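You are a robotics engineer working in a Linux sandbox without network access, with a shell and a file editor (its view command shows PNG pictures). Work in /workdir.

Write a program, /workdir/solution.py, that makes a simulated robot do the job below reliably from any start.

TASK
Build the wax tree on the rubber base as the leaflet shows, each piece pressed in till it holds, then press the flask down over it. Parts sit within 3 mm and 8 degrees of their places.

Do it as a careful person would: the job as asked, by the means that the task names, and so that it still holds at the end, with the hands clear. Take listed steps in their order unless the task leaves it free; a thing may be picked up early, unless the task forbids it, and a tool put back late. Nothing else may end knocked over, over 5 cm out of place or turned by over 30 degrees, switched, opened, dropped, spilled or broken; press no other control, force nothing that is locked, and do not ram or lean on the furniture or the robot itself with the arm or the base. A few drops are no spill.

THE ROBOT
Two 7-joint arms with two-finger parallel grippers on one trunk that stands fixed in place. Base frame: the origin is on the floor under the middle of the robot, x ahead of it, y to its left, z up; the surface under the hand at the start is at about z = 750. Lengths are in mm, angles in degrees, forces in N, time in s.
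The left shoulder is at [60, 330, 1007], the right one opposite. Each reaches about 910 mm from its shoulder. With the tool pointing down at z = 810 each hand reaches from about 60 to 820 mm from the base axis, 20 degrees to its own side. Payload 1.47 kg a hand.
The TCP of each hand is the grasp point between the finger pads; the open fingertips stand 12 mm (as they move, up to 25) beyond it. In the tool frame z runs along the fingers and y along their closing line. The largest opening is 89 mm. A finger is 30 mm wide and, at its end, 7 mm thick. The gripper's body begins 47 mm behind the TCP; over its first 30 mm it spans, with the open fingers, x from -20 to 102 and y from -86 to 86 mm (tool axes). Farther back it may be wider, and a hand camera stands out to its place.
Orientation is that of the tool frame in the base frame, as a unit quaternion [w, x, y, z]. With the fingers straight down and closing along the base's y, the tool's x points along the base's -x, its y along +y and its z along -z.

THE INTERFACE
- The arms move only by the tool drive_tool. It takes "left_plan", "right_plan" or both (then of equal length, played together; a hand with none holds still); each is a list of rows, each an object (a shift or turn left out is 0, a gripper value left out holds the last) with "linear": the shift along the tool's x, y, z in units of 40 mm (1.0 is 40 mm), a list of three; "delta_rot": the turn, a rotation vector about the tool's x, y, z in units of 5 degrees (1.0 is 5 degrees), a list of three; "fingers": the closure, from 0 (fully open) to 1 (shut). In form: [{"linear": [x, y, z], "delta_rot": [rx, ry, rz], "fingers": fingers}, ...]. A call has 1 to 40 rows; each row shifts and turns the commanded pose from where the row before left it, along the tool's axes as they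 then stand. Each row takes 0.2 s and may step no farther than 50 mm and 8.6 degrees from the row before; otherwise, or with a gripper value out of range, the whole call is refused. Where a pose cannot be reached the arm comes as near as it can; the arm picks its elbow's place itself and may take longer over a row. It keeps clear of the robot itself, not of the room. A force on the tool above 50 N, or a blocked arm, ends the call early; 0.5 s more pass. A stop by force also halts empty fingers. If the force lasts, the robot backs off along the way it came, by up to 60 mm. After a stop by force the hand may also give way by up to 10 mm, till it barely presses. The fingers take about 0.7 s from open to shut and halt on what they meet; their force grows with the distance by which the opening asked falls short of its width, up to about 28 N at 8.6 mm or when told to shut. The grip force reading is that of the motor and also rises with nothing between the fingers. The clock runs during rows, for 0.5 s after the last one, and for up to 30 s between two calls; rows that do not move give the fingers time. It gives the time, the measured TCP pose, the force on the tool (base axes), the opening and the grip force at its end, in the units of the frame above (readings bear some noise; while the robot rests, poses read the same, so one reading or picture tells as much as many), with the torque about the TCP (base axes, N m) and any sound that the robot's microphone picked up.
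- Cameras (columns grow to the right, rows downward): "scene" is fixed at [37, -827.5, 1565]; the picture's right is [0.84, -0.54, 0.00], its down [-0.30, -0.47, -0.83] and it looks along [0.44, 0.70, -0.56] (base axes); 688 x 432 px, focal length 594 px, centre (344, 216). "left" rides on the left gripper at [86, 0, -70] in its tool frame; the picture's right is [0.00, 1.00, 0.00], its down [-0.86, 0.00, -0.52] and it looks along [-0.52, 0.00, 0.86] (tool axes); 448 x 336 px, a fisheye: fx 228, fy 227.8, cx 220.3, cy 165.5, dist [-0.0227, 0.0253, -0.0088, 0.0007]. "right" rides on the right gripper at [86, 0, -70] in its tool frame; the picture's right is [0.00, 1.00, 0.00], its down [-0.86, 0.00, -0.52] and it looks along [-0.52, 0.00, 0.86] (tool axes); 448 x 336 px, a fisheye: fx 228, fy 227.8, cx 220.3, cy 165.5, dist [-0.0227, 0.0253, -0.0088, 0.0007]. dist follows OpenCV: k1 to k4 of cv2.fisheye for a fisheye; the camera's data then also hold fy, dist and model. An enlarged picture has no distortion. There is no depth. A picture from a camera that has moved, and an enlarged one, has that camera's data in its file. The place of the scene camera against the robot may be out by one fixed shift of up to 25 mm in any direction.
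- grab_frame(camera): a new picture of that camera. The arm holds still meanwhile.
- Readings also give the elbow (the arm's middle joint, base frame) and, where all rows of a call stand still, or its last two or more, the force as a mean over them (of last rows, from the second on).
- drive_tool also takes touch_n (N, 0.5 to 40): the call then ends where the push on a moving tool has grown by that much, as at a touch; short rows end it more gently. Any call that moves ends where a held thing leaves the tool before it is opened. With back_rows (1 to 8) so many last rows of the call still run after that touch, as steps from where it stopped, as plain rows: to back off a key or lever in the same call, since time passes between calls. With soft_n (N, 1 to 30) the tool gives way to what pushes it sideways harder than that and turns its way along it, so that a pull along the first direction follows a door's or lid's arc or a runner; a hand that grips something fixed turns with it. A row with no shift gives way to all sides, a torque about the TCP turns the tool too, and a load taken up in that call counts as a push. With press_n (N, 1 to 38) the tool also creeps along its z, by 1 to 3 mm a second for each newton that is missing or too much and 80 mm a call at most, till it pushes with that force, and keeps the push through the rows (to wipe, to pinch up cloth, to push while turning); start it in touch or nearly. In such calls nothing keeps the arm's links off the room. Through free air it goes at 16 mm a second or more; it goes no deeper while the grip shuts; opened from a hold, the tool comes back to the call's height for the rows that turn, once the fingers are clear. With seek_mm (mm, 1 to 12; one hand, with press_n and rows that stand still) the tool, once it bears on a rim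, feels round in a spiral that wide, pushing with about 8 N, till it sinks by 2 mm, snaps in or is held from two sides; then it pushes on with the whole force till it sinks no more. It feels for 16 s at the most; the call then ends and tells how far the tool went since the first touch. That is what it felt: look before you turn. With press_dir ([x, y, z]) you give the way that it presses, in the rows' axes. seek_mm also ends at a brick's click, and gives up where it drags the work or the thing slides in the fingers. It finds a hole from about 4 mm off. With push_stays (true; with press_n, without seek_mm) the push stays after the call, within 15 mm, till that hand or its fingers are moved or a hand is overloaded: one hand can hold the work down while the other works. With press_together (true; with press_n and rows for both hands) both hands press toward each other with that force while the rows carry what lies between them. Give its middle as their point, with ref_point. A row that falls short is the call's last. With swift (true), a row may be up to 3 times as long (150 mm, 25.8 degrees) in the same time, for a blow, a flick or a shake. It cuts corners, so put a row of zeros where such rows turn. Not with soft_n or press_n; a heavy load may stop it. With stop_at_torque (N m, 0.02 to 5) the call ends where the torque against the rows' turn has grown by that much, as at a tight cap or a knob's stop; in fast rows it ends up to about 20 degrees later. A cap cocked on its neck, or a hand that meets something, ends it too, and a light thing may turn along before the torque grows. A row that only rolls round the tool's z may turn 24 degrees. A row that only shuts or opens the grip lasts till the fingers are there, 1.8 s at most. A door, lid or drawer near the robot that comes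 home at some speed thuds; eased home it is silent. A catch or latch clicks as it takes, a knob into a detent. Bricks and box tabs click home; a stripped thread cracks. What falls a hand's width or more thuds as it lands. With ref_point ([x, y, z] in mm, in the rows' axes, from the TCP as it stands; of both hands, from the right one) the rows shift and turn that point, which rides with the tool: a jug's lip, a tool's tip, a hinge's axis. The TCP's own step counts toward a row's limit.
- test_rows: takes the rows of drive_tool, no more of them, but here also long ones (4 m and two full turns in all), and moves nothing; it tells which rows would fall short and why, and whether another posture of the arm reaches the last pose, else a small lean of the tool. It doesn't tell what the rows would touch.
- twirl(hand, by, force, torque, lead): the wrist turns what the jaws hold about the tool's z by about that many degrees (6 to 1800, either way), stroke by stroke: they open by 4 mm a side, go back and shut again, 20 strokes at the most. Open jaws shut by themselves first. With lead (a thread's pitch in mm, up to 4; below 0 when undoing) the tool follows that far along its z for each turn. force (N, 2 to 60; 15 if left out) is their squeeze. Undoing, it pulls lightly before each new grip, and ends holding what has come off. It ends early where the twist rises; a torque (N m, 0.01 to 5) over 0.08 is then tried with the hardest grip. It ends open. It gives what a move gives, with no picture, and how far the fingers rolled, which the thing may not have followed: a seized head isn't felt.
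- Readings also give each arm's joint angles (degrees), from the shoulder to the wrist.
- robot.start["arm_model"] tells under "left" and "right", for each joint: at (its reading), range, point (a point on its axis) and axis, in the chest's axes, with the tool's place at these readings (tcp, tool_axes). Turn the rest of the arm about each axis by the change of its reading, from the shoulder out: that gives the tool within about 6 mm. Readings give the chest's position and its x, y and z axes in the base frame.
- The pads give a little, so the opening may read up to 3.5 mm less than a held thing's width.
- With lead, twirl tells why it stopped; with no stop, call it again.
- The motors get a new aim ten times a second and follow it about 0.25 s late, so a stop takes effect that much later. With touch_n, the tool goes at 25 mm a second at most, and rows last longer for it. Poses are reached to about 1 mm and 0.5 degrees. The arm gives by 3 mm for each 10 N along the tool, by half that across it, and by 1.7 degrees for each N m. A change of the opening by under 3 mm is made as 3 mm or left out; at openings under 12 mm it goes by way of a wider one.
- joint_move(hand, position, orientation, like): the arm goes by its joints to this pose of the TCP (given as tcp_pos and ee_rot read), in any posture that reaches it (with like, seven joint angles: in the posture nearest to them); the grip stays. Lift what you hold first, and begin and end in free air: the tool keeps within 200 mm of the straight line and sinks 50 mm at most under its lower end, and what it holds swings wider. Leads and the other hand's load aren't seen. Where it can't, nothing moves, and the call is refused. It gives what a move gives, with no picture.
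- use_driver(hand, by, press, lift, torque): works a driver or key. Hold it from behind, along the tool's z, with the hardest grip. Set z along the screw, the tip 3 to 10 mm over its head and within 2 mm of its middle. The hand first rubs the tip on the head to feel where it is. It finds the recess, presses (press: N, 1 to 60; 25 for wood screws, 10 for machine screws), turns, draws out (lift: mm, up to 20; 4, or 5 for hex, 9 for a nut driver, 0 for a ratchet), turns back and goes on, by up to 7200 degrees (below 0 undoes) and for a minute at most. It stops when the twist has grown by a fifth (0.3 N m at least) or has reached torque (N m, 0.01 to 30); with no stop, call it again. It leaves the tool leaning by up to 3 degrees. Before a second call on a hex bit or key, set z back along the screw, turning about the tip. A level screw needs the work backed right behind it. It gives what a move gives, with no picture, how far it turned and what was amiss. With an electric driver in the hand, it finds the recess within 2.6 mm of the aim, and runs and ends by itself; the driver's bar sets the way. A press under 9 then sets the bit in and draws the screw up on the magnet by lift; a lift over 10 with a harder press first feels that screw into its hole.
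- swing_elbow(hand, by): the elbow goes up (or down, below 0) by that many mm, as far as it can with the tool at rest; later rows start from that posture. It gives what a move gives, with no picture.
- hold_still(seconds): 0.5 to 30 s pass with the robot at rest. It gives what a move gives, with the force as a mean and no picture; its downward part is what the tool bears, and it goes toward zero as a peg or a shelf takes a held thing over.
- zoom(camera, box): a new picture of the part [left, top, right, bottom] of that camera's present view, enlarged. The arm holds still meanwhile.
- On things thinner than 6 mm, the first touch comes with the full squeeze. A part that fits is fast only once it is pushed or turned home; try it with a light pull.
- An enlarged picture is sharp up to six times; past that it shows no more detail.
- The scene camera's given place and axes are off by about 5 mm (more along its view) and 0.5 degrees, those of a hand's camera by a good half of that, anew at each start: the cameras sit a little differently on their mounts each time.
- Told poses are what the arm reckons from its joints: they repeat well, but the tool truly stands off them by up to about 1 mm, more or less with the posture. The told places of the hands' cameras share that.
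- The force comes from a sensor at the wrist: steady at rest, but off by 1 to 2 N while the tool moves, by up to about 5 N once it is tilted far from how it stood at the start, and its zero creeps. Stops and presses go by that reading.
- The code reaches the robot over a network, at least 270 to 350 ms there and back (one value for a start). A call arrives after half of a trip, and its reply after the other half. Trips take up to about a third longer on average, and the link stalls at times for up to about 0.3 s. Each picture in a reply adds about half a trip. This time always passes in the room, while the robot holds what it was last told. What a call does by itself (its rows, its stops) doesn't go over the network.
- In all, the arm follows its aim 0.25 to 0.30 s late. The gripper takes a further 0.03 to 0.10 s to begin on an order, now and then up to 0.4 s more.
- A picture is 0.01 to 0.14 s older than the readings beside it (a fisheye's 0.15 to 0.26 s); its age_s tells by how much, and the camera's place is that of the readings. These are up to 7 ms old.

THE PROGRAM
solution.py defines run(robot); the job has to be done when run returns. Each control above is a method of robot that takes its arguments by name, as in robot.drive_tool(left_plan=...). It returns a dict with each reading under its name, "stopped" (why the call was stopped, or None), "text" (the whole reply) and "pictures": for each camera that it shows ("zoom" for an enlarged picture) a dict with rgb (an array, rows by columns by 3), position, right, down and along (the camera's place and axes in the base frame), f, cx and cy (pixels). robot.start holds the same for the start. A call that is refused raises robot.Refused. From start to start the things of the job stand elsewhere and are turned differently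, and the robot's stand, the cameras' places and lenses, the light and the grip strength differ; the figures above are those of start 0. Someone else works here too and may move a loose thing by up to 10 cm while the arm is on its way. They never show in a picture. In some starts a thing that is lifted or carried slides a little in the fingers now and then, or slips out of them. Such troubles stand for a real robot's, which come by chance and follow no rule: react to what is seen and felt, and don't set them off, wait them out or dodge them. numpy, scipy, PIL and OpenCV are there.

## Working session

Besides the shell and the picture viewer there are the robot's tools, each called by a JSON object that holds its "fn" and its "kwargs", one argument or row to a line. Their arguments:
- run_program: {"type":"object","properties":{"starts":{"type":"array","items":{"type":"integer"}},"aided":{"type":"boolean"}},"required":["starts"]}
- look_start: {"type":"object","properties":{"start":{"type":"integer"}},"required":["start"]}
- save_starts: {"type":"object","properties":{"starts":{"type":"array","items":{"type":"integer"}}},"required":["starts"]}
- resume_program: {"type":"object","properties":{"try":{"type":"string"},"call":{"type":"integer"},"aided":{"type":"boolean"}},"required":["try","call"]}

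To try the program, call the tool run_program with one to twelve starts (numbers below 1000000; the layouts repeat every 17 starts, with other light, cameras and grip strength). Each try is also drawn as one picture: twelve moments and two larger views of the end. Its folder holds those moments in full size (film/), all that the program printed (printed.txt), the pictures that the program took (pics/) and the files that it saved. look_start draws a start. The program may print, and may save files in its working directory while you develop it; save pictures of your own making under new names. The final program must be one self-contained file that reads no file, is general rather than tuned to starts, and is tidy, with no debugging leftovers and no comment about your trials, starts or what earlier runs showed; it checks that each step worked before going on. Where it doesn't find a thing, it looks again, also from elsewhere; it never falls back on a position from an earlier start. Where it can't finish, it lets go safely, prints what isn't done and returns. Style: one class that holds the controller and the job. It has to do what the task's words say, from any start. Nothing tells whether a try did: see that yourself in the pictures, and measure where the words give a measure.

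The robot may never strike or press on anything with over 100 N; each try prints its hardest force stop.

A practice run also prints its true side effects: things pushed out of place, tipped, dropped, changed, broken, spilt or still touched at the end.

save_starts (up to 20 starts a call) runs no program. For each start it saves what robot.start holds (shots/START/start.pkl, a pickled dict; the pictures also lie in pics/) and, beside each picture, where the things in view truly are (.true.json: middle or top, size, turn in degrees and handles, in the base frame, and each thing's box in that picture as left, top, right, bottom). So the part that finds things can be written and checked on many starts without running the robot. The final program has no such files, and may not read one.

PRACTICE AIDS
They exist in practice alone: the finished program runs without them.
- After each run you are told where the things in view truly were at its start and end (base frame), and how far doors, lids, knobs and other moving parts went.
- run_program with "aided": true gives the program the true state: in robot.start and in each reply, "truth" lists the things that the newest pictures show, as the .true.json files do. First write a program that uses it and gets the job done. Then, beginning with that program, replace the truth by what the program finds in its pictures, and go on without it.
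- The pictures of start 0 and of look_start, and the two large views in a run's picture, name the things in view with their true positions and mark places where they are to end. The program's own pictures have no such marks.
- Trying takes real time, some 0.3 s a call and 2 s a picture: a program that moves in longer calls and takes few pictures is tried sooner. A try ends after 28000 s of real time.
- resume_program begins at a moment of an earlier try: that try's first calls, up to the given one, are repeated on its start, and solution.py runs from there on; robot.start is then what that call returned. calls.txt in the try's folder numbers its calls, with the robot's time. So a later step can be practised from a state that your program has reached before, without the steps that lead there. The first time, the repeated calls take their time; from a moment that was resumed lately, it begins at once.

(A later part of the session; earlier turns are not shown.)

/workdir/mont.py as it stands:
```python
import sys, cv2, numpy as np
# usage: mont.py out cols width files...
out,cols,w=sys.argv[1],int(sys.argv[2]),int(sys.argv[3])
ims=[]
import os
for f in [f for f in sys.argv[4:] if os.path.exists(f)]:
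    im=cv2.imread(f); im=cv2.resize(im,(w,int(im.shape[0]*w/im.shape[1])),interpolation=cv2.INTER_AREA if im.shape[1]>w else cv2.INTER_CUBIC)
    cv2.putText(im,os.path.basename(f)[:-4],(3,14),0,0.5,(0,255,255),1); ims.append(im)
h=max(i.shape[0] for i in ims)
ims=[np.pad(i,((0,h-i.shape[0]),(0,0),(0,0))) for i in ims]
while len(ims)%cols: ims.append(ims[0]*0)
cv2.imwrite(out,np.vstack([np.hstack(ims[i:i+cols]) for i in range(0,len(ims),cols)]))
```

```bash
cd /workdir; ls runs | tail -12; cat lg.sh bad.sh sh.sh pic.py replay.py; awk -F'[][ ]' '$2>=205 && $2<=345' runs/028_start20/log.txt | cut -c1-220
```

```text
025_start18
025_start19
025_start22
026_start0
026_start1
026_start2
027_start1
027_start3
028_start19
028_start20
028_start22
028_start23
#!/bin/bash
# ./lg.sh RUN -> compact log
grep -v "fit \|touch row\|lower \|lift True\|pick True\|insert True\|=== \|heard: snap\|twist True\|press True" /workdir/runs/$1/log.txt | cut -c1-${2:-190}
#!/bin/bash
# ./bad.sh RUN [context] -> only the trouble lines
grep -B${2:-0} "!!\|survey\|route None" /workdir/runs/$1/log.txt | grep -v "^--" | cut -c1-${3:-170}
#!/bin/bash
# ./sh.sh RUN cols width call... -> v/m.jpg
cd /workdir; r=$1; c=$2; w=$3; shift 3; f=""; for n in "$@"; do f="$f $(printf runs/$r/o%04d.jpg $n)"; done; python3 mont.py v/m.jpg $c $w $f
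import sys,glob
def pic(run,call):
    """file number of the zoom taken at that call"""
    calls=[l.split() for l in open(f'/workdir/runs/{run}/calls.txt')]
    zs=[int(c[0]) for c in calls if c[-1]=='zoom']; fs=sorted(glob.glob(f'/workdir/runs/{run}/pics/*_zoom.png'),key=lambda f:int(f.split('/')[-1].split('_')[0]))
    k=max(i for i,z in enumerate(zs) if z<=call); return fs[k]
if __name__=='__main__': print(*[pic(sys.argv[1],int(c)) for c in sys.argv[2:]])
from dbg import *
import glob, json, os
G=loadall(); globals().update(G)
np.set_printoptions(precision=2,suppress=True,linewidth=160)
def state(run,n=None):
    f=f'runs/{run}/state_{n}.pkl' if n else sorted(glob.glob(f'runs/{run}/state_*.pkl'),key=os.path.getmtime)[0]
    b=object.__new__(WaxTreeBuilder); vars(b).update(pickle.load(open(f,'rb'))); return b
def view_of(run,num,hand,opening=88.8):
    f=f'runs/{run}/pics/{num:03d}_zoom'; p=json.load(open(f+'.json')); p['rgb']=cv2.imread(f+'.png')[:,:,::-1].copy()
    told=frame(Rotation.from_matrix(np.c_[p['right'],p['down'],p['along']]).as_matrix(),p['position'])
    v=make_view(p,told@hand.mount,hand.balance); v.tool=told@inverse(CAMERA); screen_off(v,hand_screens(v.tool,opening,6)); return v
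[205 410]   lower False l [656.  166.  835.8] o12.7 F[-0.4  0.2  2.1] tip[ 0.2 -0.4 39.1] (3s)
[207 410]   fit sight_up | m0.94 n311 s287 -0.1 0.1 -0.2 0.0 0.0 0.1 | m0.62 n649 s436 0.1 -0.1 0.0 -0.1 -0.1 -0.0
[207 410]   sits True l [655.9 166.5 835.4] o12.7 F[-0.4  0.2  2.1] tip[ 0.1 -0.2 38.8] (0s)
[207 410]  insert True l [655.9 166.5 835.4] o12.7 F[-0.4  0.2  2.1] (26s)
[208 415]   push False l [656.7 165.6 835.2] o12.7 F[-4.4  1.8 15.8] tip[ 1.2 -0.7 38.6] (2s)
[209 418]    heard: snap 24 [('heard', 'snap')]
[209 418]   push True l [657.3 165.3 834.3] o12.7 F[-6.4  2.8 23.2] tip[ 2.  -0.8 37.7] (2s)
[209 418]  press True l [657.3 165.3 834.3] o12.7 F[-6.4  2.8 23.2] (4s)
[212 422]  fit sight_thing | m0.98 n194 s190 0.8 0.1 -0.0 0.0 0.0 -0.1 | m0.67 n209 s104 -0.4 -0.3 -0.1 0.0 0.6 0.8
[212 422] move True l [655.4 166.8 848.6] o16.7 F[-0.2  0.  -0.1] (42s)
[212 422] === part 3 band
[220 437] locate  band [515.   74.9 771.9] tilt 0 s0.94 m1.00 (6s)
[220 437] route  band home 3 grasps left room 3.5 0.9 ease 25 z[-0.  0. -1.] take[ 29  22   0 116   0  40 119] put[ 15  41   0  78   0  59 -87] (2s)
[226 453]   fit sight_thing | m0.88 n228 s188 -0.2 -0.4 -1.2 2.9 -0.1 -1.3
[228 456]   fit sight_thing | m0.74 n214 s130 0.5 -0.1 0.1 0.1 0.4 2.4
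[230 460]  pick True l [514.5  72.5 800.9] o5.9 F[0.1 0.  0.2] (9s)
[232 463]   fit examine | m0.22 n60 s-10 0.2 -0.0 -0.2 0.0 0.2 -0.0
[232 463]   guess m0.08 s-33 [ 4.9 -0.   3.9  0.1 14.7 -0. ]
[232 463]   guess m0.04 s-32 [ 2.4 -0.   1.9  0.2  7.6 -0.1]
[232 463]   guess m0.56 s14 [  5.9   0.1   1.7  -0.2 -11.9  -0. ]
[232 463]   guess m0.44 s6 [  0.6   0.    0.5  -0.  -12.1  -0. ]
[232 463]   guess m0.09 s-30 [ 2.2 -0.   1.6  0.1  8.2 -0. ]
[232 463]   guess m0.42 s6 [  4.1   0.    3.3  -0.1 -12.1  -0. ]
[232 463]   guess m0.55 s14 [ -0.4   0.1   0.9  -0.2 -12.   -0. ]
[232 463]   guess m0.57 s16 [ -1.3   0.1  -5.9  -0.2 -12.9  -0.1]
[232 463]   guess m0.80 s104 [ -1.2   0.    9.2  -0.3 -12.8   0. ]
[232 463]   guess m0.40 s4 [ -0.2  -0.   -0.    0.  -12.3   0. ]
[232 463]   guess m0.48 s9 [ -6.5   0.   -0.   -0.  -12.   -0. ]
[232 463]   guess m0.00 s-58 [0. 0. 0. 0. 0. 0.]
[232 463]   GRIP True m0.22 [ -0.2   0.2  -7.5  -0.3 -12.8   0. ]
[232 463]  lift True l [515.3  72.7 826. ] o5.9 F[-0.2  0.   0.1] (4s)
[232 463] move !! False l [515.3  72.7 826. ] o5.9 F[-0.2  0.   0.1] (13s)
[236 472]   fit examine | m0.34 n44 s0 0.2 -0.0 0.2 0.0 1.4 -0.0
[236 472]   guess m0.00 s-16 [ 0.  0.  0.  0. -0.  0.]
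[236 472]   guess m0.09 s-25 [ 6.2 -0.   4.9  0.1 13.5 -0. ]
[236 472]   guess m0.60 s16 [ 2.7  0.   6.4 -0.   4.2  0. ]
[236 472]   guess m0.62 s32 [ 4.2  0.1 -2.4 -0.1  9.4  0.1]
[236 472]   guess m0.08 s-27 [ 5.8 -0.   4.5  0.1 12.5 -0. ]
[236 472]   guess m0.75 s72 [-0.2 -0.   9.3  0.   4.4  0. ]
[236 472]   guess m0.59 s17 [-3.  -0.   5.3  0.1  6.  -0. ]
[236 472]   guess m0.62 s31 [-2.4  0.1 -2.9  0.1  9.2  0.1]
[236 472]   guess m0.45 s32 [3.4 0.1 3.5 0.  1.3 0.9]
[236 472]   guess m0.37 s9 [ 0.5  0.1  3.7 -0.2 -0.4  0.7]
[236 472]   guess m0.44 s21 [-4.3  0.   0.4  0.   4.1  0.4]
[236 472]   guess m0.59 s28 [-9.   0.1 -3.2  0.1  9.   0. ]
[236 472]   GRIP True m0.34 [ 1.3 -0.   1.2  0.   4.4  0. ]
[238 478]    touch row 4 
[238 478]   lower True l [525.8 171.5 795.3] o5.9 F[0.2 0.2 0.5] tip[-129.9  -17.4    6.7] (1s)
[240 481]  set_down True l [525.6 166.  824.8] o12.7 F[ 0.1  0.1 -0.1] (14s)
[240 481] recover None l [525.6 166.  824.8] o12.7 F[ 0.1  0.1 -0.1] (14s)
[240 481] === part 3 band
[245 488] locate  band [434.9  73.4 771.9] tilt 0 s0.94 m1.00 (4s)
[245 488] route  band home 3 grasps left room 3.5 0.9 ease 25 z[-0.  0. -1.] take[ 34  12   0 131   0  35 -55] put[ 15  41   0  78   0  59 -87] (2s)
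[250 501]   fit sight_thing | m0.89 n183 s152 -0.2 0.3 -1.2 -3.0 -0.2 -1.8
[252 504]   fit sight_thing | m0.93 n241 s214 0.4 -0.1 0.7 0.2 -0.6 -0.5
[254 509]  pick True l [434.8  74.9 800.8] o5.9 F[-0.2 -0.1  0.1] (8s)
[256 511]   fit examine | m0.68 n76 s40 -0.0 -0.0 -0.1 0.1 -3.1 0.0
[256 511]  lift True l [434.2  75.6 825.8] o5.9 F[-0.2  0.1 -0.1] (3s)
[259 518]   fit tree_stays | m0.75 n426 s267 0.6 -0.8 0.1 0.0 0.0 -1.4
[262 529]   watch None watching eye [-249.6 -143.7  120. ] (7s)
[264 529]   fit sight_up | m0.77 n1020 s770 0.2 -0.1 0.2 0.0 -0.0 0.3 | m0.36 n99 s56 1.0 0.0 -0.2 -0.1 -1.1 0.0
[264 529]   guess m0.05 s-16 [ 1.9 -0.1  1.7  0.5  7.3 -0. ]
[264 529]   guess m0.03 s-2 [ 3.8 -0.   2.1  0.1  9.5 -0.1]
[264 529]   guess m0.33 s52 [ 7.9  0.1 -0.1 -0.3 -0.4  0.1]
[264 529]   guess m0.10 s-44 [-3.5  0.1  6.4 -0.4  2.2  0. ]
[264 529]   guess m0.23 s-5 [ 2.6 -0.2  1.3  0.7  9.6 -0. ]
[264 529]   guess m0.37 s28 [ 2.2  0.   6.5 -0.  -4.3  0. ]
[264 529]   guess m0.33 s53 [ 1.1  0.1 -0.2 -0.3 -1.   0.1]
[264 529]   guess m0.32 s14 [  4.7   0.   -5.9  -0.1 -11.7  -0.1]
[264 529]   guess m0.51 s18 [ 2.9 -0.2  5.2 -0.1 -8.1 -0.4]
[264 529]   guess m0.13 s-3 [ 0.   0.   0.6 -0.2 -0.2 -0. ]
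[264 529]   guess m0.30 s15 [ -2.1   0.    2.   -0.1 -12.2  -0.1]
[264 529]   guess m0.31 s14 [ -2.1   0.   -5.9  -0.1 -12.2  -0.1]
[264 529]   GRIP True m0.36 [ 0.5  0.  -0.2 -0.1 -1.1  0. ]
[267 535]   fit sight_up | m0.67 n1140 s766 -0.1 0.2 0.2 0.0 -0.0 0.1 | m0.23 n111 s51 0.3 0.1 -0.2 -0.2 -0.6 0.0
[267 535]   guess m0.06 s-22 [ 3.  -0.2  4.8  0.7  9.3 -0.1]
[267 535]   guess m0.07 s-4 [ 4.3  0.2  3.4 -0.7  8.7  0.1]
[267 535]   guess m0.31 s56 [ 7.3  0.2 -0.1 -0.5 -0.2  0.2]
[267 535]   guess m0.09 s-69 [-1.9 -0.   6.2  0.1 -3.  -0. ]
[267 535]   guess m0.27 s-4 [ 3.7  0.3  2.5 -0.9 11.9  0.1]
[267 535]   guess m0.36 s30 [ 1.5  0.2  6.5 -0.6 -2.9  0. ]
[267 535]   guess m0.30 s55 [ 0.4  0.2 -0.1 -0.5 -0.5  0.1]
[267 535]   guess m0.17 s-33 [  7.    0.1  -4.   -0.2 -19.3  -0.1]
[267 535]   guess m0.17 s8 [ 1.6  0.3  5.7 -0.4 -4.5  0.2]
[267 535]   guess m0.42 s34 [-5.3  0.2  6.4 -0.6 -3.3 -0. ]
[267 535]   guess m0.17 s-34 [  2.3   0.1   1.9  -0.3 -21.9  -0.1]
[267 535]   guess m0.18 s-32 [  0.1   0.1  -4.   -0.2 -19.7  -0.1]
[267 535]   GRIP True m0.23 [ 0.1  0.1 -0.2 -0.2 -0.6  0. ]
[270 541]   fit sight_up | m0.65 n1172 s762 -0.0 -0.1 0.1 0.1 -0.0 0.0 | m0.28 n120 s57 -0.1 0.0 0.3 -0.0 0.1 0.0
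[270 541]   guess m0.23 s-5 [ 5.4 -0.4  3.6  1.3 17.2 -0.3]
[270 541]   guess m0.31 s20 [ 9.4  0.1  5.2 -0.2 -5.3 -0. ]
[270 541]   guess m0.25 s56 [6.8 0.  0.4 0.1 0.2 0.2]
[270 541]   guess m0.10 s-64 [-4.3  0.2  6.8 -0.1 -0.   0.3]
[270 541]   guess m0.08 s-22 [ 3.1  0.   2.6 -0.1 10.4  0. ]
[270 541]   guess m0.30 s22 [ 2.2  0.1  5.5 -0.1 -5.1  0. ]
[270 541]   guess m0.28 s56 [-0.1  0.   0.4  0.1 -0.1  0.2]
[270 541]   guess m0.18 s-36 [  6.3   0.1  -3.7  -0.2 -17.9  -0.1]
[270 541]   guess m0.44 s23 [ 2.5  0.1  4.4 -0.4 -6.3  0.3]
[270 541]   guess m0.14 s-10 [-0.7 -0.1  0.8  0.4 -1.5  0. ]
[270 541]   guess m0.15 s-42 [  1.6   0.1   2.2  -0.2 -20.6  -0.1]
[270 541]   guess m0.19 s-35 [ -0.6   0.1  -3.7  -0.2 -18.3  -0.1]
[270 541]   GRIP True m0.28 [-0.1  0.   0.3 -0.   0.1  0. ]
[272 552]   lower False l [682.5 156.  840.9] o5.9 F[0.1 0.1 4.1] tip[27.6 -0.6 45.3] (3s)
[274 552]   fit sight_up | m0.67 n1090 s600 0.1 -0.1 -0.0 0.2 0.1 0.7 | m0.33 n94 s31 -0.2 -0.0 0.1 0.0 0.8 -0.0
[274 552]   guess m0.00 s-13 [ 0.  0.  0.  0.  0. -0.]
[274 552]   guess m0.42 s10 [ 8.7  0.   5.8 -0.1 -3.8 -0. ]
[274 552]   guess m0.31 s32 [ 6.8 -0.   0.1  0.   1.   0. ]
[274 552]   guess m0.07 s-49 [-3.8  0.2  5.4 -0.2 -4.7  0.2]
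[274 552]   guess m0.33 s5 [ 4.9 -0.   9.8  0.1  0.8 -0. ]
[274 552]   guess m0.33 s34 [-0.1 -0.   8.1 -0.   0.7  0. ]
[274 552]   guess m0.33 s33 [-0.2 -0.   0.1  0.   0.8  0. ]
[274 552]   guess m0.23 s24 [-0.2 -0.  -7.9 -0.   1.   0. ]
[274 552]   guess m0.31 s-3 [-0.8  0.   8.2 -0.   0.6 -0. ]
[274 552]   guess m0.32 s4 [-2.1 -0.   1.7  0.1  0.9 -0. ]
[274 552]   guess m0.37 s37 [-7.1 -0.   0.1 -0.   0.4 -0. ]
[274 552]   guess m0.21 s-23 [ -0.3   0.2  -3.9  -0.3 -25.2  -0.1]
[274 552]   GRIP True m0.33 [ 0.2 -0.   0.1  0.   0.8 -0. ]
[274 552]   sits True l [682.7 156.3 840.7] o5.9 F[0.1 0.1 4.1] tip[27.5 -0.3 45.2] (0s)
[274 552]  insert True l [682.7 156.3 840.7] o5.9 F[0.1 0.1 4.1] (51s)
[275 560]    heard: snap 16 [('heard', 'snap')]
[275 560]   push True l [683.9 155.2 838. ] o5.9 F[-3.4  1.3 15.8] tip[29.  -1.  42.5] (4s)
[275 560]  press True l [683.9 155.2 838. ] o5.9 F[-3.4  1.3 15.8] (4s)
[278 565]  fit sight_thing | m0.73 n516 s310 0.6 0.2 0.2 -0.0 -0.1 -0.5 | m0.78 n108 s72 -0.1 0.2 -0.1 0.6 1.1 -2.5
[278 565] move True l [681.6 153.4 855.8] o12.7 F[-0.1  0.1 -0.1] (69s)
[278 565] === part 4 band
[286 581] locate  band [475.2  25.2 771.9] tilt 0 s0.93 m1.00 (5s)
[286 581] route  band home 4 grasps left room 3.5 5.3 ease 25 z[ 0. -0. -1.] take[ 35  21   0 118   0  39 125] put[12 37  0 84  0 57 88] (2s)
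[291 590]   fit sight_thing | m0.86 n220 s175 -0.0 -0.0 -1.5 1.0 -0.4 -1.8
[293 594]   fit sight_thing | m0.70 n246 s134 -0.1 -0.1 0.1 -0.5 0.7 3.1
[295 598]  pick True l [475.1  29.4 800.3] o5.9 F[-0.3  0.1  0.3] (5s)
[297 600]   fit examine | m0.02 n60 s-28 -0.6 -0.0 -0.4 0.0 -2.3 0.0
[297 600]   guess m0.00 s-26 [ 0.  0.  0. -0. -0. -0.]
[297 600]   guess m0.08 s-30 [-0.1 -0.  -0.1  0.  -1.2  0. ]
[297 600]   guess m0.22 s-12 [ 0.5 -0.   0.7  0.3  1.8 -0. ]
[297 600]   guess m0.29 s-5 [ 2.9 -0.   3.2  0.  -2.3 -0. ]
[297 600]   guess m0.12 s-18 [ 0.   0.  -0.  -0.  -0.8  0. ]
[297 600]   guess m0.15 s-18 [ 0.7  0.   0.7 -0.  -5.3 -0. ]
[297 600]   guess m0.26 s-8 [-3.2 -0.1 -2.9  0.5  2.1 -0. ]
[297 600]   guess m0.26 s-8 [-0.3 -0.  -0.3  0.  -2.5 -0. ]
[297 600]   guess m0.09 s-28 [ 0.9 -0.   0.9  0.1 -1.4  0. ]
[297 600]   guess m0.14 s-21 [-3.   0.  -2.8  0.  -1.1  0. ]
[297 600]   guess m0.25 s-10 [ 0.5 -0.   0.6  0.  -2.1 -0. ]
[297 600]   guess m0.26 s-8 [-3.5 -0.  -3.8  0.  -2.5 -0. ]
[297 600]   GRIP !! lost m0.02 [0. 0. 0. 0. 0. 0.]
[297 600]  lift !! False l [475.8  29.6 825.6] o5.9 F[-0.2  0.1  0. ] (4s)
[297 600] move !! False l [475.8  29.6 825.6] o5.9 F[-0.2  0.1  0. ] (9s)
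[301 609]   fit examine | m0.55 n64 s20 0.0 -0.0 0.1 0.1 -0.7 0.0
[303 616]    touch row 13
[303 616]   lower True l [ 465.6 -117.4  795.4] o5.9 F[-0.1  0.   0.6] tip[-114.2 -325.3    0.2] (2s)
[305 619]  set_down True l [ 465.7 -117.6  824.9] o12.7 F[-0.1  0.1  0. ] (11s)
[305 619] recover None l [ 465.7 -117.6  824.9] o12.7 F[-0.1  0.1  0. ] (11s)
[305 619] === part 4 band
[310 626] locate  band [511.8 160.9 753. ] tilt 89 s0.88 m1.00 (3s)
[310 626] route  band seat 4 grasps left room 3.7 5.4 ease 10 z[ 0.2 -1.  -0.1] take[ 23  22   0 122  -8  38 -56] put[  19   59  -40   96  113  106 -141] (4s)
[316 643]   fit sight_thing | m0.92 n305 s268 -1.0 -0.7 -0.0 -1.3 2.2 0.1
[318 646]   fit sight_thing | m0.91 n287 s250 -0.1 0.1 0.4 0.2 0.1 0.1
[320 652]    touch row 9 
[320 652]   lower True l [511.7 151.3 776.5] o27.3 F[-0.4  0.1  0.8] (1s)
[321 653]  pick True l [511.6 151.3 776.7] o20.5 F[-0.4  0.   0.6] (9s)
[323 655]   fit examine | m0.79 n229 s156 0.3 0.1 0.2 -0.1 -0.8 0.5
[323 655]  lift True l [511.4 151.1 801.6] o20.5 F[-0.2  0.3  0. ] (2s)
[327 663]   fit tree_stays | m0.64 n80 s36 3.0 1.9 -0.0 0.0 0.0 0.0
[330 673]   watch None watching eye [-193.2 -111.6   93.8] (5s)
[332 673]   fit sight_up | m0.68 n941 s584 -3.1 -1.9 0.1 -0.1 -0.0 -1.0 | m0.87 n206 s178 0.5 -0.1 0.4 0.6 -0.5 -0.1
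[332 673]  insert !! False l [674.6 214.7 849.7] o20.5 F[-0.9 -0.1 -0.5] (13s)
[334 677]   fit examine | m0.66 n230 s113 0.1 0.2 -0.6 -0.6 -0.5 1.4
[334 677]  lift True l [674.5 214.6 874.3] o20.5 F[-0.8 -0.1 -0.5] (2s)
[340 690]   fit tree_stays | m0.77 n282 s184 -0.9 -0.2 0.0 0.0 0.0 -0.7
[343 699]   watch None watching eye [-248.8 -143.2  120.4] (4s)
[345 699]   fit sight_up | m0.73 n909 s598 1.3 0.1 0.1 -0.0 -0.0 0.9 | m0.98 n154 s150 -0.1 0.1 -0.0 -0.0 -0.1 0.1
```

```bash
cd /workdir; ./sh.sh 028_start20 3 600 228 232 297 256 263 264
```

```text
(no output)
```

View /workdir/v/m.jpg

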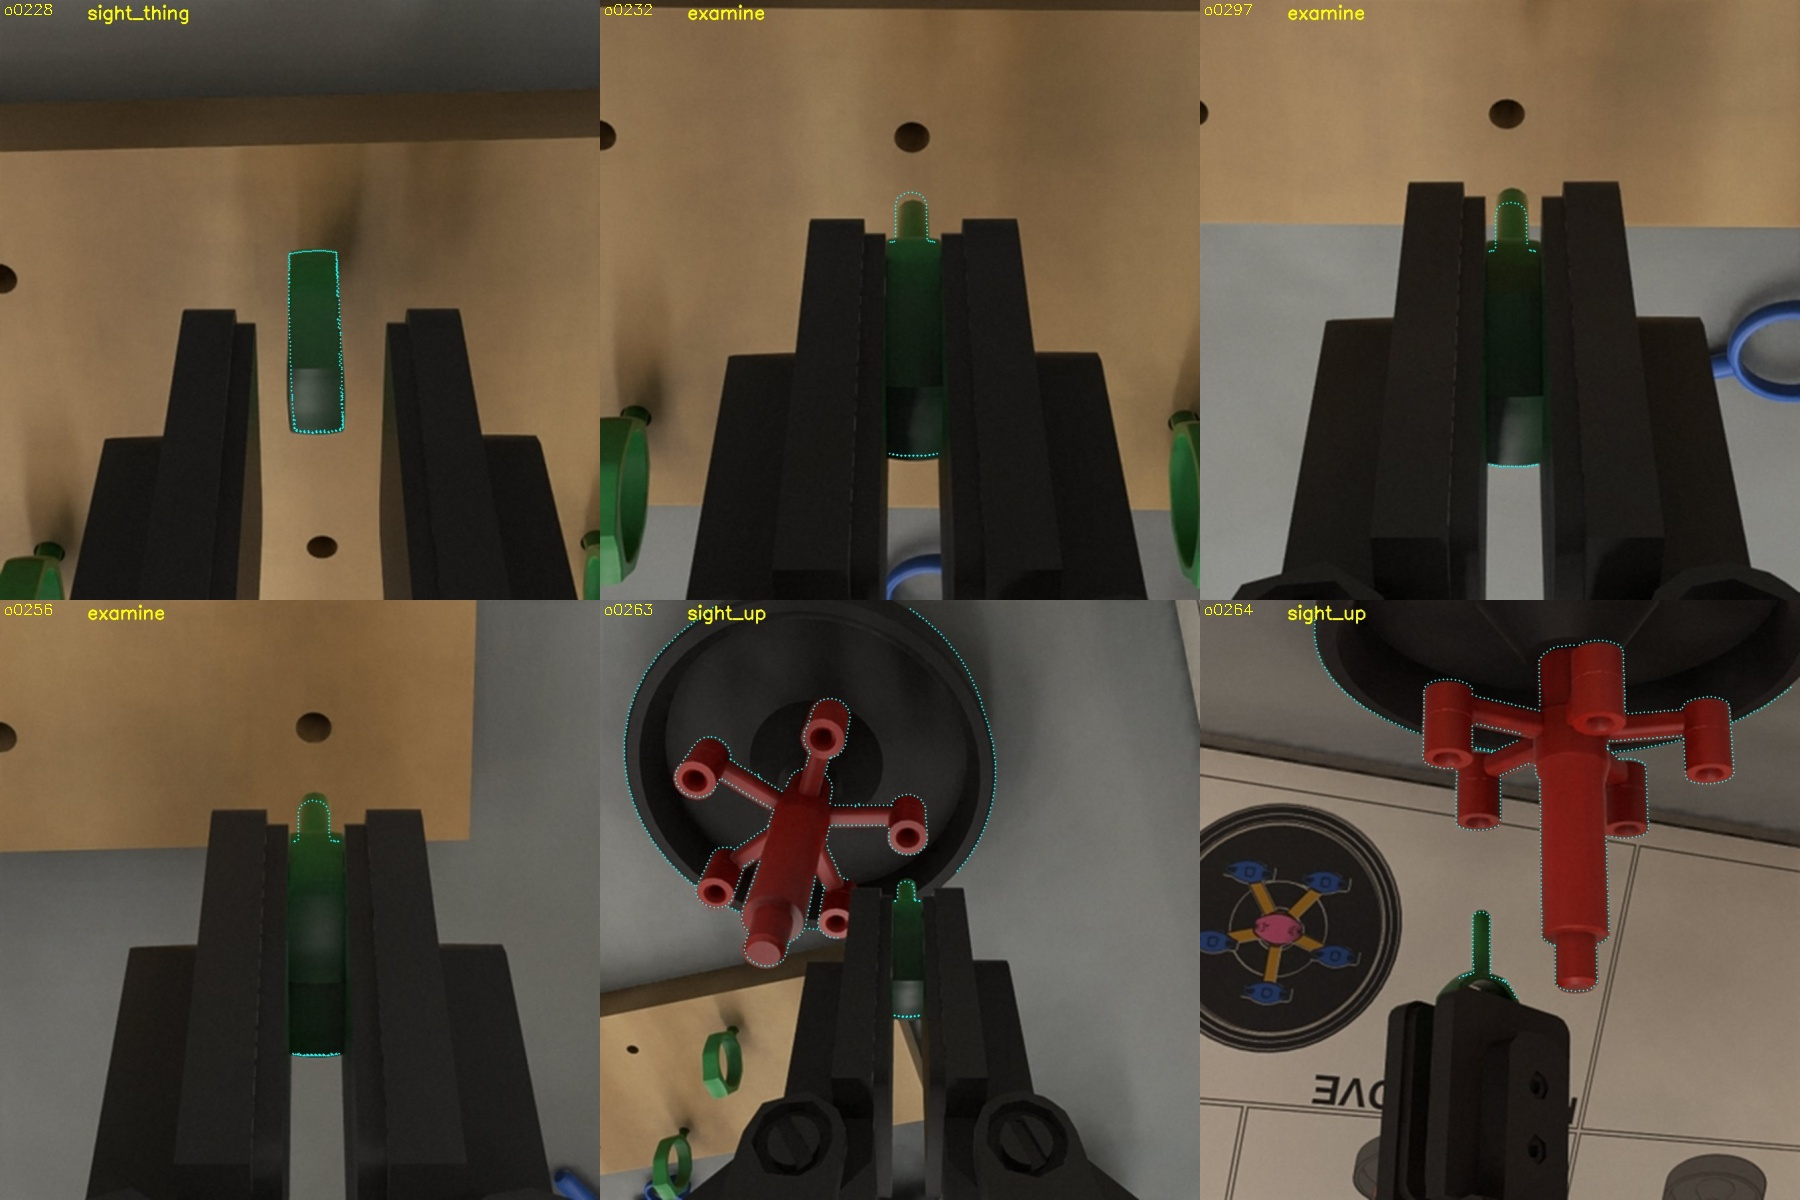

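```bash
cd /workdir; awk -F'[][ ]' '$2>=50 && $2<=180' runs/028_start20/log.txt | grep -v guess | cut -c1-200 | head -75; ./sh.sh 028_start20 3 600 68 69 80 91 172 173
```

```text
[51 111]   fit sight_thing | m1.00 n123 s123 1.2 2.0 1.3 -0.1 0.2 0.1
[53 114]   fit sight_thing | m0.99 n108 s106 -0.0 0.3 0.6 -0.6 -0.1 0.1
[55 119]    touch row 6 
[55 119]   lower True l [626.9 274.7 779.8] o19.2 F[-0.4 -0.2  0.4] (1s)
[56 120]  pick True l [627.  274.7 779.8] o12.7 F[-0.2 -0.2  0.1] (7s)
[58 122]   fit examine | m0.82 n78 s57 -0.4 -0.0 -0.8 0.3 -0.2 0.5
[58 122]  lift True l [626.8 275.4 804.5] o12.7 F[-0.3 -0.3 -0.2] (2s)
[61 130]   fit tree_stays | m0.43 n37 s6 3.8 3.8 -0.0 0.0 0.0 -0.2
[64 141]   watch None watching eye [-249.6 -143.   119.6] (5s)
[66 141]   fit sight_up | m0.46 n418 s280 -0.2 -1.7 -0.0 0.0 -0.0 0.7 | m0.80 n134 s116 0.2 0.0 -0.7 1.3 0.0 0.4
[69 144]   fit sight_up | m0.37 n354 s162 0.1 0.4 -0.0 -0.0 -0.1 -0.0 | m0.75 n171 s141 0.1 0.2 -0.7 1.2 -0.1 -1.0
[69 144]  insert !! False l [652.9 190.  811.1] o12.7 F[-0.4 -0.5 -0.2] (16s)
[71 148]   fit examine | m0.91 n77 s66 0.1 0.0 -0.4 -0.4 -0.8 -0.7
[71 148]  lift True l [652.7 190.1 836. ] o12.7 F[-0.5 -0.4 -0.3] (2s)
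[80 164]  search_tree True  (9s)
[85 177]   fit tree_stays | m0.00 n0 s0 0.0 0.0 0.0 0.0 0.0 0.0
[86 180]   watch None parked eye [-238.2 -536.   318.7] (1s)
[87 180]   fit sight_up | m1.00 n164 s164 0.7 -0.1 -0.0 -0.0 -0.0 -0.4 | m0.94 n47 s42 -0.1 0.0 -0.4 -0.4 -1.5 -0.9
[87 180]  insert !! False l [650.  143.3 824.7] o12.7 F[0.7 0.2 0. ] (7s)
[89 184]   fit examine | m0.82 n77 s56 -0.0 0.0 -0.5 -0.5 -1.0 -0.8
[89 184]  lift True l [650.1 143.4 850.1] o12.7 F[0.6 0.1 0. ] (2s)
[92 189]   fit tree_stays | m0.00 n0 s0 0.0 0.0 0.0 0.0 0.0 0.0
[93 192]   watch None parked eye [-238.9 -536.1  318.6] (1s)
[94 192]   fit sight_up | m1.00 n163 s163 0.1 0.2 0.0 -0.0 0.0 -0.2 | m0.90 n48 s40 -0.1 0.0 -0.4 -0.5 -1.5 -1.0
[94 192]  insert !! False l [649.  144.  824.7] o12.7 F[0.7 0.3 0. ] (7s)
[96 196]   fit examine | m0.83 n76 s56 -0.1 0.0 -0.5 -0.4 -1.0 -0.8
[96 196]  lift True l [649.1 143.8 849.6] o12.7 F[ 0.7  0.4 -0.2] (3s)
[99 200]   fit tree_stays | m0.00 n0 s0 0.0 0.0 0.0 0.0 0.0 0.0
[100 204]   watch None parked eye [-239.  -536.2  318.6] (1s)
[101 204]   fit sight_up | m1.00 n162 s162 -0.0 0.0 -0.1 -0.0 0.0 -0.5 | m0.94 n47 s42 -0.1 0.0 -0.4 -0.6 -1.5 -0.8
[101 204]  insert !! False l [650.5 143.3 825.4] o12.7 F[0.9 0.4 0. ] (7s)
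[103 208]   fit examine | m0.83 n78 s58 -0.0 0.0 -0.5 -0.5 -1.1 -0.9
[103 208]  lift True l [650.8 142.9 850.4] o12.7 F[ 0.8  0.3 -0.1] (2s)
[103 208] move !! False l [650.8 142.9 850.4] o12.7 F[ 0.8  0.3 -0.1] (68s)
[108 221]   fit examine | m0.99 n74 s72 -0.4 -0.0 -0.4 0.1 0.2 -0.2
[110 227]    touch row 12
[110 227]   lower True l [ 455.7 -115.6  779.7] o12.7 F[ 0.2 -0.1  0.6] tip[-102.5 -325.9    7.4] (2s)
[112 230]  set_down True l [ 442.  -109.8  806.1] o16.7 F[ 0.3 -0.3  0.1] (14s)
[112 230] recover None l [ 442.  -109.8  806.1] o16.7 F[ 0.3 -0.3  0.1] (14s)
[112 230] === part 1 stem
[118 242] locate  stem [ 466.3 -120.2  756.3] tilt 90 s0.87 m0.99 (6s)
[118 242] route  stem seat 1 grasps left room 3.5 2.8 ease 19 z[ 0.2  0.8 -0.5] take[  75   33  -28  123  -21   -2 -130] put[ 38  61  -5  64 -46  86 129] (2s)
[125 258]   fit sight_thing | m0.99 n118 s116 -1.0 0.1 1.5 0.3 0.4 0.2
[127 261]   fit sight_thing | m0.96 n103 s97 -0.3 0.0 0.0 -0.4 -0.9 -0.1
[129 267]    touch row 10
[129 267]   lower True l [ 456.3 -116.3  779.6] o19.7 F[ 0.1 -0.2  0.5] (1s)
[130 268]  pick True l [ 456.3 -116.3  779.5] o12.7 F[ 0.1 -0.2  0. ] (11s)
[132 270]   fit examine | m0.93 n71 s64 0.0 0.1 -0.4 -0.4 0.1 -0.2
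[132 270]  lift True l [ 457.1 -115.6  804.2] o12.7 F[ 0.  -0.3 -0.1] (2s)
[136 281]   fit tree_stays | m1.00 n13 s13 1.0 0.4 0.0 0.0 0.0 -0.0
[137 285]   watch None parked eye [-239.5 -536.5  318.5] (1s)
[138 285]   fit sight_up | m1.00 n175 s175 -0.8 -0.6 0.0 -0.0 0.0 -0.4 | m0.91 n53 s46 0.6 0.1 0.0 -1.8 -1.4 -2.8
[140 288]   fit sight_up | m1.00 n205 s205 -0.2 0.0 0.1 -0.0 -0.0 -0.2 | m0.87 n68 s54 0.6 0.2 -0.1 -1.9 -1.2 -3.1
[142 290]   fit sight_up | m1.00 n177 s177 -0.0 0.0 -0.0 0.0 0.0 -0.1 | m0.84 n77 s59 0.3 0.0 -0.4 0.2 -0.0 0.1
[144 297]   lower False l [649.5 142.5 796.8] o13.2 F[ 0.5  0.3 -0.1] tip[-0.2 -0.6 16. ] (2s)
[145 297]   fit sight_up | m1.00 n120 s120 0.2 0.1 0.0 -0.0 0.0 -0.2 | m0.77 n71 s47 -0.1 0.2 -0.5 -0.7 -1.8 -0.8
[145 297]   sits True l [649.6 142.7 796.8] o13.2 F[ 0.5  0.3 -0.1] tip[ 0.3 -1.5 15.7] (0s)
[145 297]  insert True l [649.6 142.7 796.8] o13.2 F[ 0.5  0.3 -0.1] (18s)
[148 301]  fit sight_thing | m0.92 n272 s240 -0.2 -0.2 -0.0 -0.0 -0.0 -0.1 | m0.70 n66 s36 -0.0 -0.5 0.0 -1.0 0.6 -0.4
[148 301] move True l [643.7 117.  811.3] o16.7 F[0.5 0.4 0.1] (32s)
[148 301] === part 1 stem
[148 301] locate  stem [655.1 165.8 779. ] tilt 0 s0.00 m0.70 (0s)
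[148 301] route  stem home 1 grasps left room 5.1 5.5 ease 25 z[ 0. -0. -1.] take[ 15  38   0  89   0  51 -88] put[ 15  38   0  89   0  51 -88] (1s)
[154 316]   fit sight_thing | m1.00 n328 s328 -0.7 0.6 -0.1 -0.0 0.0 -0.2 | m0.80 n71 s50 -0.6 -0.9 0.1 -3.0 0.3 0.2
[156 319]   fit sight_thing | m1.00 n280 s280 0.6 -0.1 0.0 -0.0 0.0 -0.0 | m0.65 n74 s35 -0.0 -0.0 0.1 -0.9 1.2 0.3
[158 323]  pick True l [654.8 166.2 806.1] o12.7 F[ 0.2  0.  -0.4] (9s)
[159 324]  twist True l [654.8 166.2 806.1] o12.7 F[ 0.1 -0.2 -0.3] (1s)
[160 327]    heard: snap 16 [('heard', 'snap')]
[160 327]   push True l [655.9 165.8 804.6] o12.7 F[-7.1  2.1 16. ] tip[ 1.2 -0.3  7.7] (2s)
[160 327]  press True l [655.9 165.8 804.6] o12.7 F[-7.1  2.1 16. ] (2s)
[163 331]  fit sight_thing | m1.00 n289 s289 0.2 -0.2 -0.1 -0.0 0.0 0.0 | m0.71 n72 s40 -0.4 -0.5 0.0 0.7 0.5 0.1
[163 331] move True l [654.6 166.4 824. ] o16.7 F[ 0.3 -0.1 -0.4] (15s)
[163 331] === part 2 red tier
[168 340] locate  red tier [454.  455.6 778.4] tilt 1 s0.63 m0.99 (5s)
[168 340] route  red tier home 2 grasps left room 4.9 6.0 ease 19 z[-0. -0. -1.] take[ -62   10   43  139  -11   33 -123] put[ -13   43   38   87  -29   60 -125] (1s)
```

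View /workdir/v/m.jpg

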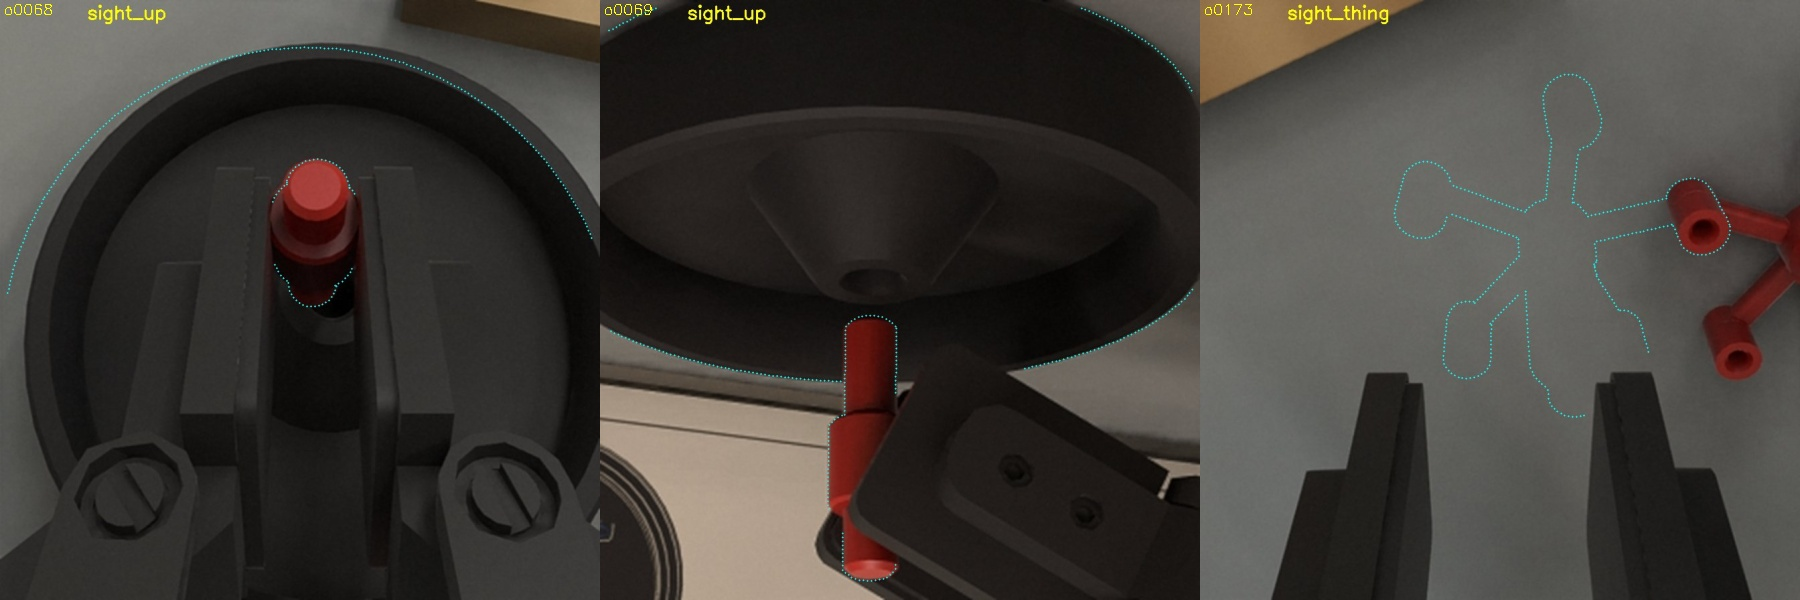

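```bash
cd /workdir; grep "route" runs/028_start20/log.txt | head -3 | cut -c1-200; awk -F'[][ ]' '$2>=440 && $2<=452 || $2>=508 && $2<=530 || $2>=566 && $2<=590' runs/028_start20/log.txt | grep -v guess | cut -c1-260
```

```text
[46 100] route  stem seat 1 grasps left room 3.5 2.3 ease 20 z[ 0.2 -0.9 -0.5] take[ -4  34   1 103  37  48  62] put[ -37   49   42  106   54   38 -130] (1s)
[118 242] route  stem seat 1 grasps left room 3.5 2.8 ease 19 z[ 0.2  0.8 -0.5] take[  75   33  -28  123  -21   -2 -130] put[ 38  61  -5  64 -46  86 129] (2s)
[148 301] route  stem home 1 grasps left room 5.1 5.5 ease 25 z[ 0. -0. -1.] take[ 15  38   0  89   0  51 -88] put[ 15  38   0  89   0  51 -88] (1s)
[441 874]   fit examine | m0.40 n75 s8 -0.0 -0.0 0.0 0.1 -3.9 0.0
[441 874]   GRIP True m0.40 [ -9.1  -0.    1.5   0.  -16.6   0. ]
[441 874]  lift True l [594.6  71.3 825.5] o5.9 F[-0.6 -0.2  0.1] (4s)
[444 883]   fit tree_stays | m0.88 n571 s464 1.7 -0.9 0.1 0.0 0.0 0.7
[447 893]   watch None watching eye [-248.4 -143.   120.1] (6s)
[449 893]   fit sight_up | m0.80 n1264 s942 -0.3 0.0 0.1 -0.0 -0.0 -0.2 | m0.37 n104 s52 0.9 0.0 -1.7 -0.1 12.4 0.0
[449 893]   GRIP True m0.37 [ 8.2  0.2 -0.3 -0.2 15.   0.1]
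[449 893]  insert !! False l [643.  186.3 871. ] o5.9 F[-0.5 -0.1  0.3] (23s)
[451 901]   fit examine | m0.59 n59 s23 0.0 0.0 0.0 -0.0 -0.1 -0.0
[451 901]  lift True l [643.6 186.3 896. ] o5.9 F[-0.3 -0.1  0.1] (5s)
[509 1024]   fit sight_up | m0.73 n1682 s1064 0.2 -0.3 0.4 -0.1 -0.1 0.2 | m0.70 n296 s203 0.2 -0.2 -0.3 -1.0 -0.7 -0.0
[512 1028]   fit sight_up | m0.74 n1650 s1035 -0.1 0.4 0.3 -0.1 -0.1 0.0 | m0.63 n330 s184 -0.1 0.1 -0.0 0.5 -0.0 -0.0
[514 1035]   lower False r [610.7 160.4 818.3] o20.5 F[ 0.2 -0.8 -1. ] tip[-22.1 -16.4  46.1] (2s)
[516 1035]   fit sight_up | m0.63 n1711 s925 0.2 0.2 0.5 0.0 -0.0 0.0 | m0.56 n262 s128 -0.1 0.0 0.2 1.5 -0.2 0.5
[516 1035]   sits True r [611.3 161.  818.3] o20.5 F[ 0.2 -0.8 -1. ] tip[-21.9 -15.5  45.9] (0s)
[516 1035]  insert True r [611.3 161.  818.3] o20.5 F[ 0.2 -0.8 -1. ] (27s)
[519 1040]  fit sight_thing | m0.80 n951 s666 0.0 -0.1 0.3 0.0 0.0 0.1 | m0.78 n171 s116 -0.4 0.1 0.1 -0.0 -0.9 -2.6
[519 1040] move True r [581.8 163.  822.5] o24.3 F[ 0.2 -0.8 -0.3] (41s)
[519 1040] === part 7 band
[519 1040] locate  band [635.5 159.4 811.6] tilt 0 s0.00 m0.78 (0s)
[519 1040] route  band home 7 grasps left room 3.5 4.3 ease 25 z[-0.  0. -1.] take[ 17  32   0  93   0  54 -78] put[ 17  32   0  93   0  53 -92] (1s)
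[520 1045]   !! REFUSED joint_move it found no way there; nothing moved
[520 1045]   !! REFUSED joint_move it found no way there; nothing moved
[521 1047]   !! REFUSED joint_move it found no way there; nothing moved
[521 1047]   !! REFUSED joint_move it found no way there; nothing moved
[522 1049]   !! REFUSED joint_move it found no way there; nothing moved
[522 1049]  pick !! False l [660.   57.4 920.9] o88.8 F[0.  0.1 0.2] (3s)
[522 1049] move !! False l [660.   57.4 920.9] o88.8 F[0.  0.1 0.2] (3s)
[522 1049] recover None l [660.   57.4 920.9] o88.8 F[0.  0.1 0.2] (0s)
[522 1049] === part 7 band
[522 1049] locate  band [635.5 159.4 811.6] tilt 0 s0.00 m0.78 (0s)
[522 1049] route  band home 7 grasps left room 3.5 4.3 ease 25 z[-0.  0. -1.] take[ 17  32   0  93   0  54 -78] put[ 17  32   0  93   0  53 -92] (1s)
[524 1053]   !! stopped joint_move stopped (left hand): the arm was blocked (arm near the other arm); the commanded pose is now the measured one
[567 1133]   fit sight_up | m0.78 n1202 s836 0.2 -0.4 0.4 -0.0 0.1 0.0 | m0.88 n622 s532 -0.3 0.2 1.7 -0.6 -0.7 0.4
[570 1136]   fit sight_up | m0.69 n1556 s890 0.1 -0.0 0.4 0.0 0.1 -0.1 | m0.67 n850 s552 -0.0 0.0 0.7 -0.0 -0.3 0.1
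[573 1140]   fit sight_up | m0.67 n1654 s894 0.1 -0.2 0.4 0.0 0.1 0.0 | m0.63 n926 s576 -0.1 -0.0 0.1 0.2 0.0 -0.1
[575 1148]    touch row 17
[575 1148]   lower True l [661.5 165.8 890.4] o12.7 F[-0.2  0.1  0.5] tip[ 1.1  0.1 90.3] (2s)
[577 1148]   fit sight_up | m0.62 n1717 s948 -0.0 0.0 0.2 -0.0 0.2 0.2 | m0.85 n853 s688 0.2 -0.0 -1.3 0.0 0.4 -0.0
[577 1148]   sits !! False l [661.4 166.  890.3] o12.7 F[-0.2  0.1  0.5] tip[ 0.8 -0.1 91.7] (0s)
[577 1148]  insert !! False l [661.4 166.  890.3] o12.7 F[-0.2  0.1  0.5] (25s)
[579 1152]   fit examine | m0.86 n375 s298 0.2 -0.0 -0.3 0.1 -0.1 -0.3
[579 1152]  lift True l [660.2 166.4 914.9] o12.7 F[ 0.  -0.2 -0.3] (2s)
[585 1162]   fit tree_stays | m0.89 n647 s544 -0.4 0.6 0.1 0.0 0.1 -0.1
[588 1171]   watch None watching eye [  -0.2 -287.3  120.8] (4s)
[590 1171]   fit sight_up | m0.75 n1214 s806 0.5 -0.4 0.4 -0.0 0.1 -0.1 | m0.86 n629 s503 -0.3 0.1 1.1 0.1 -0.2 0.1
```

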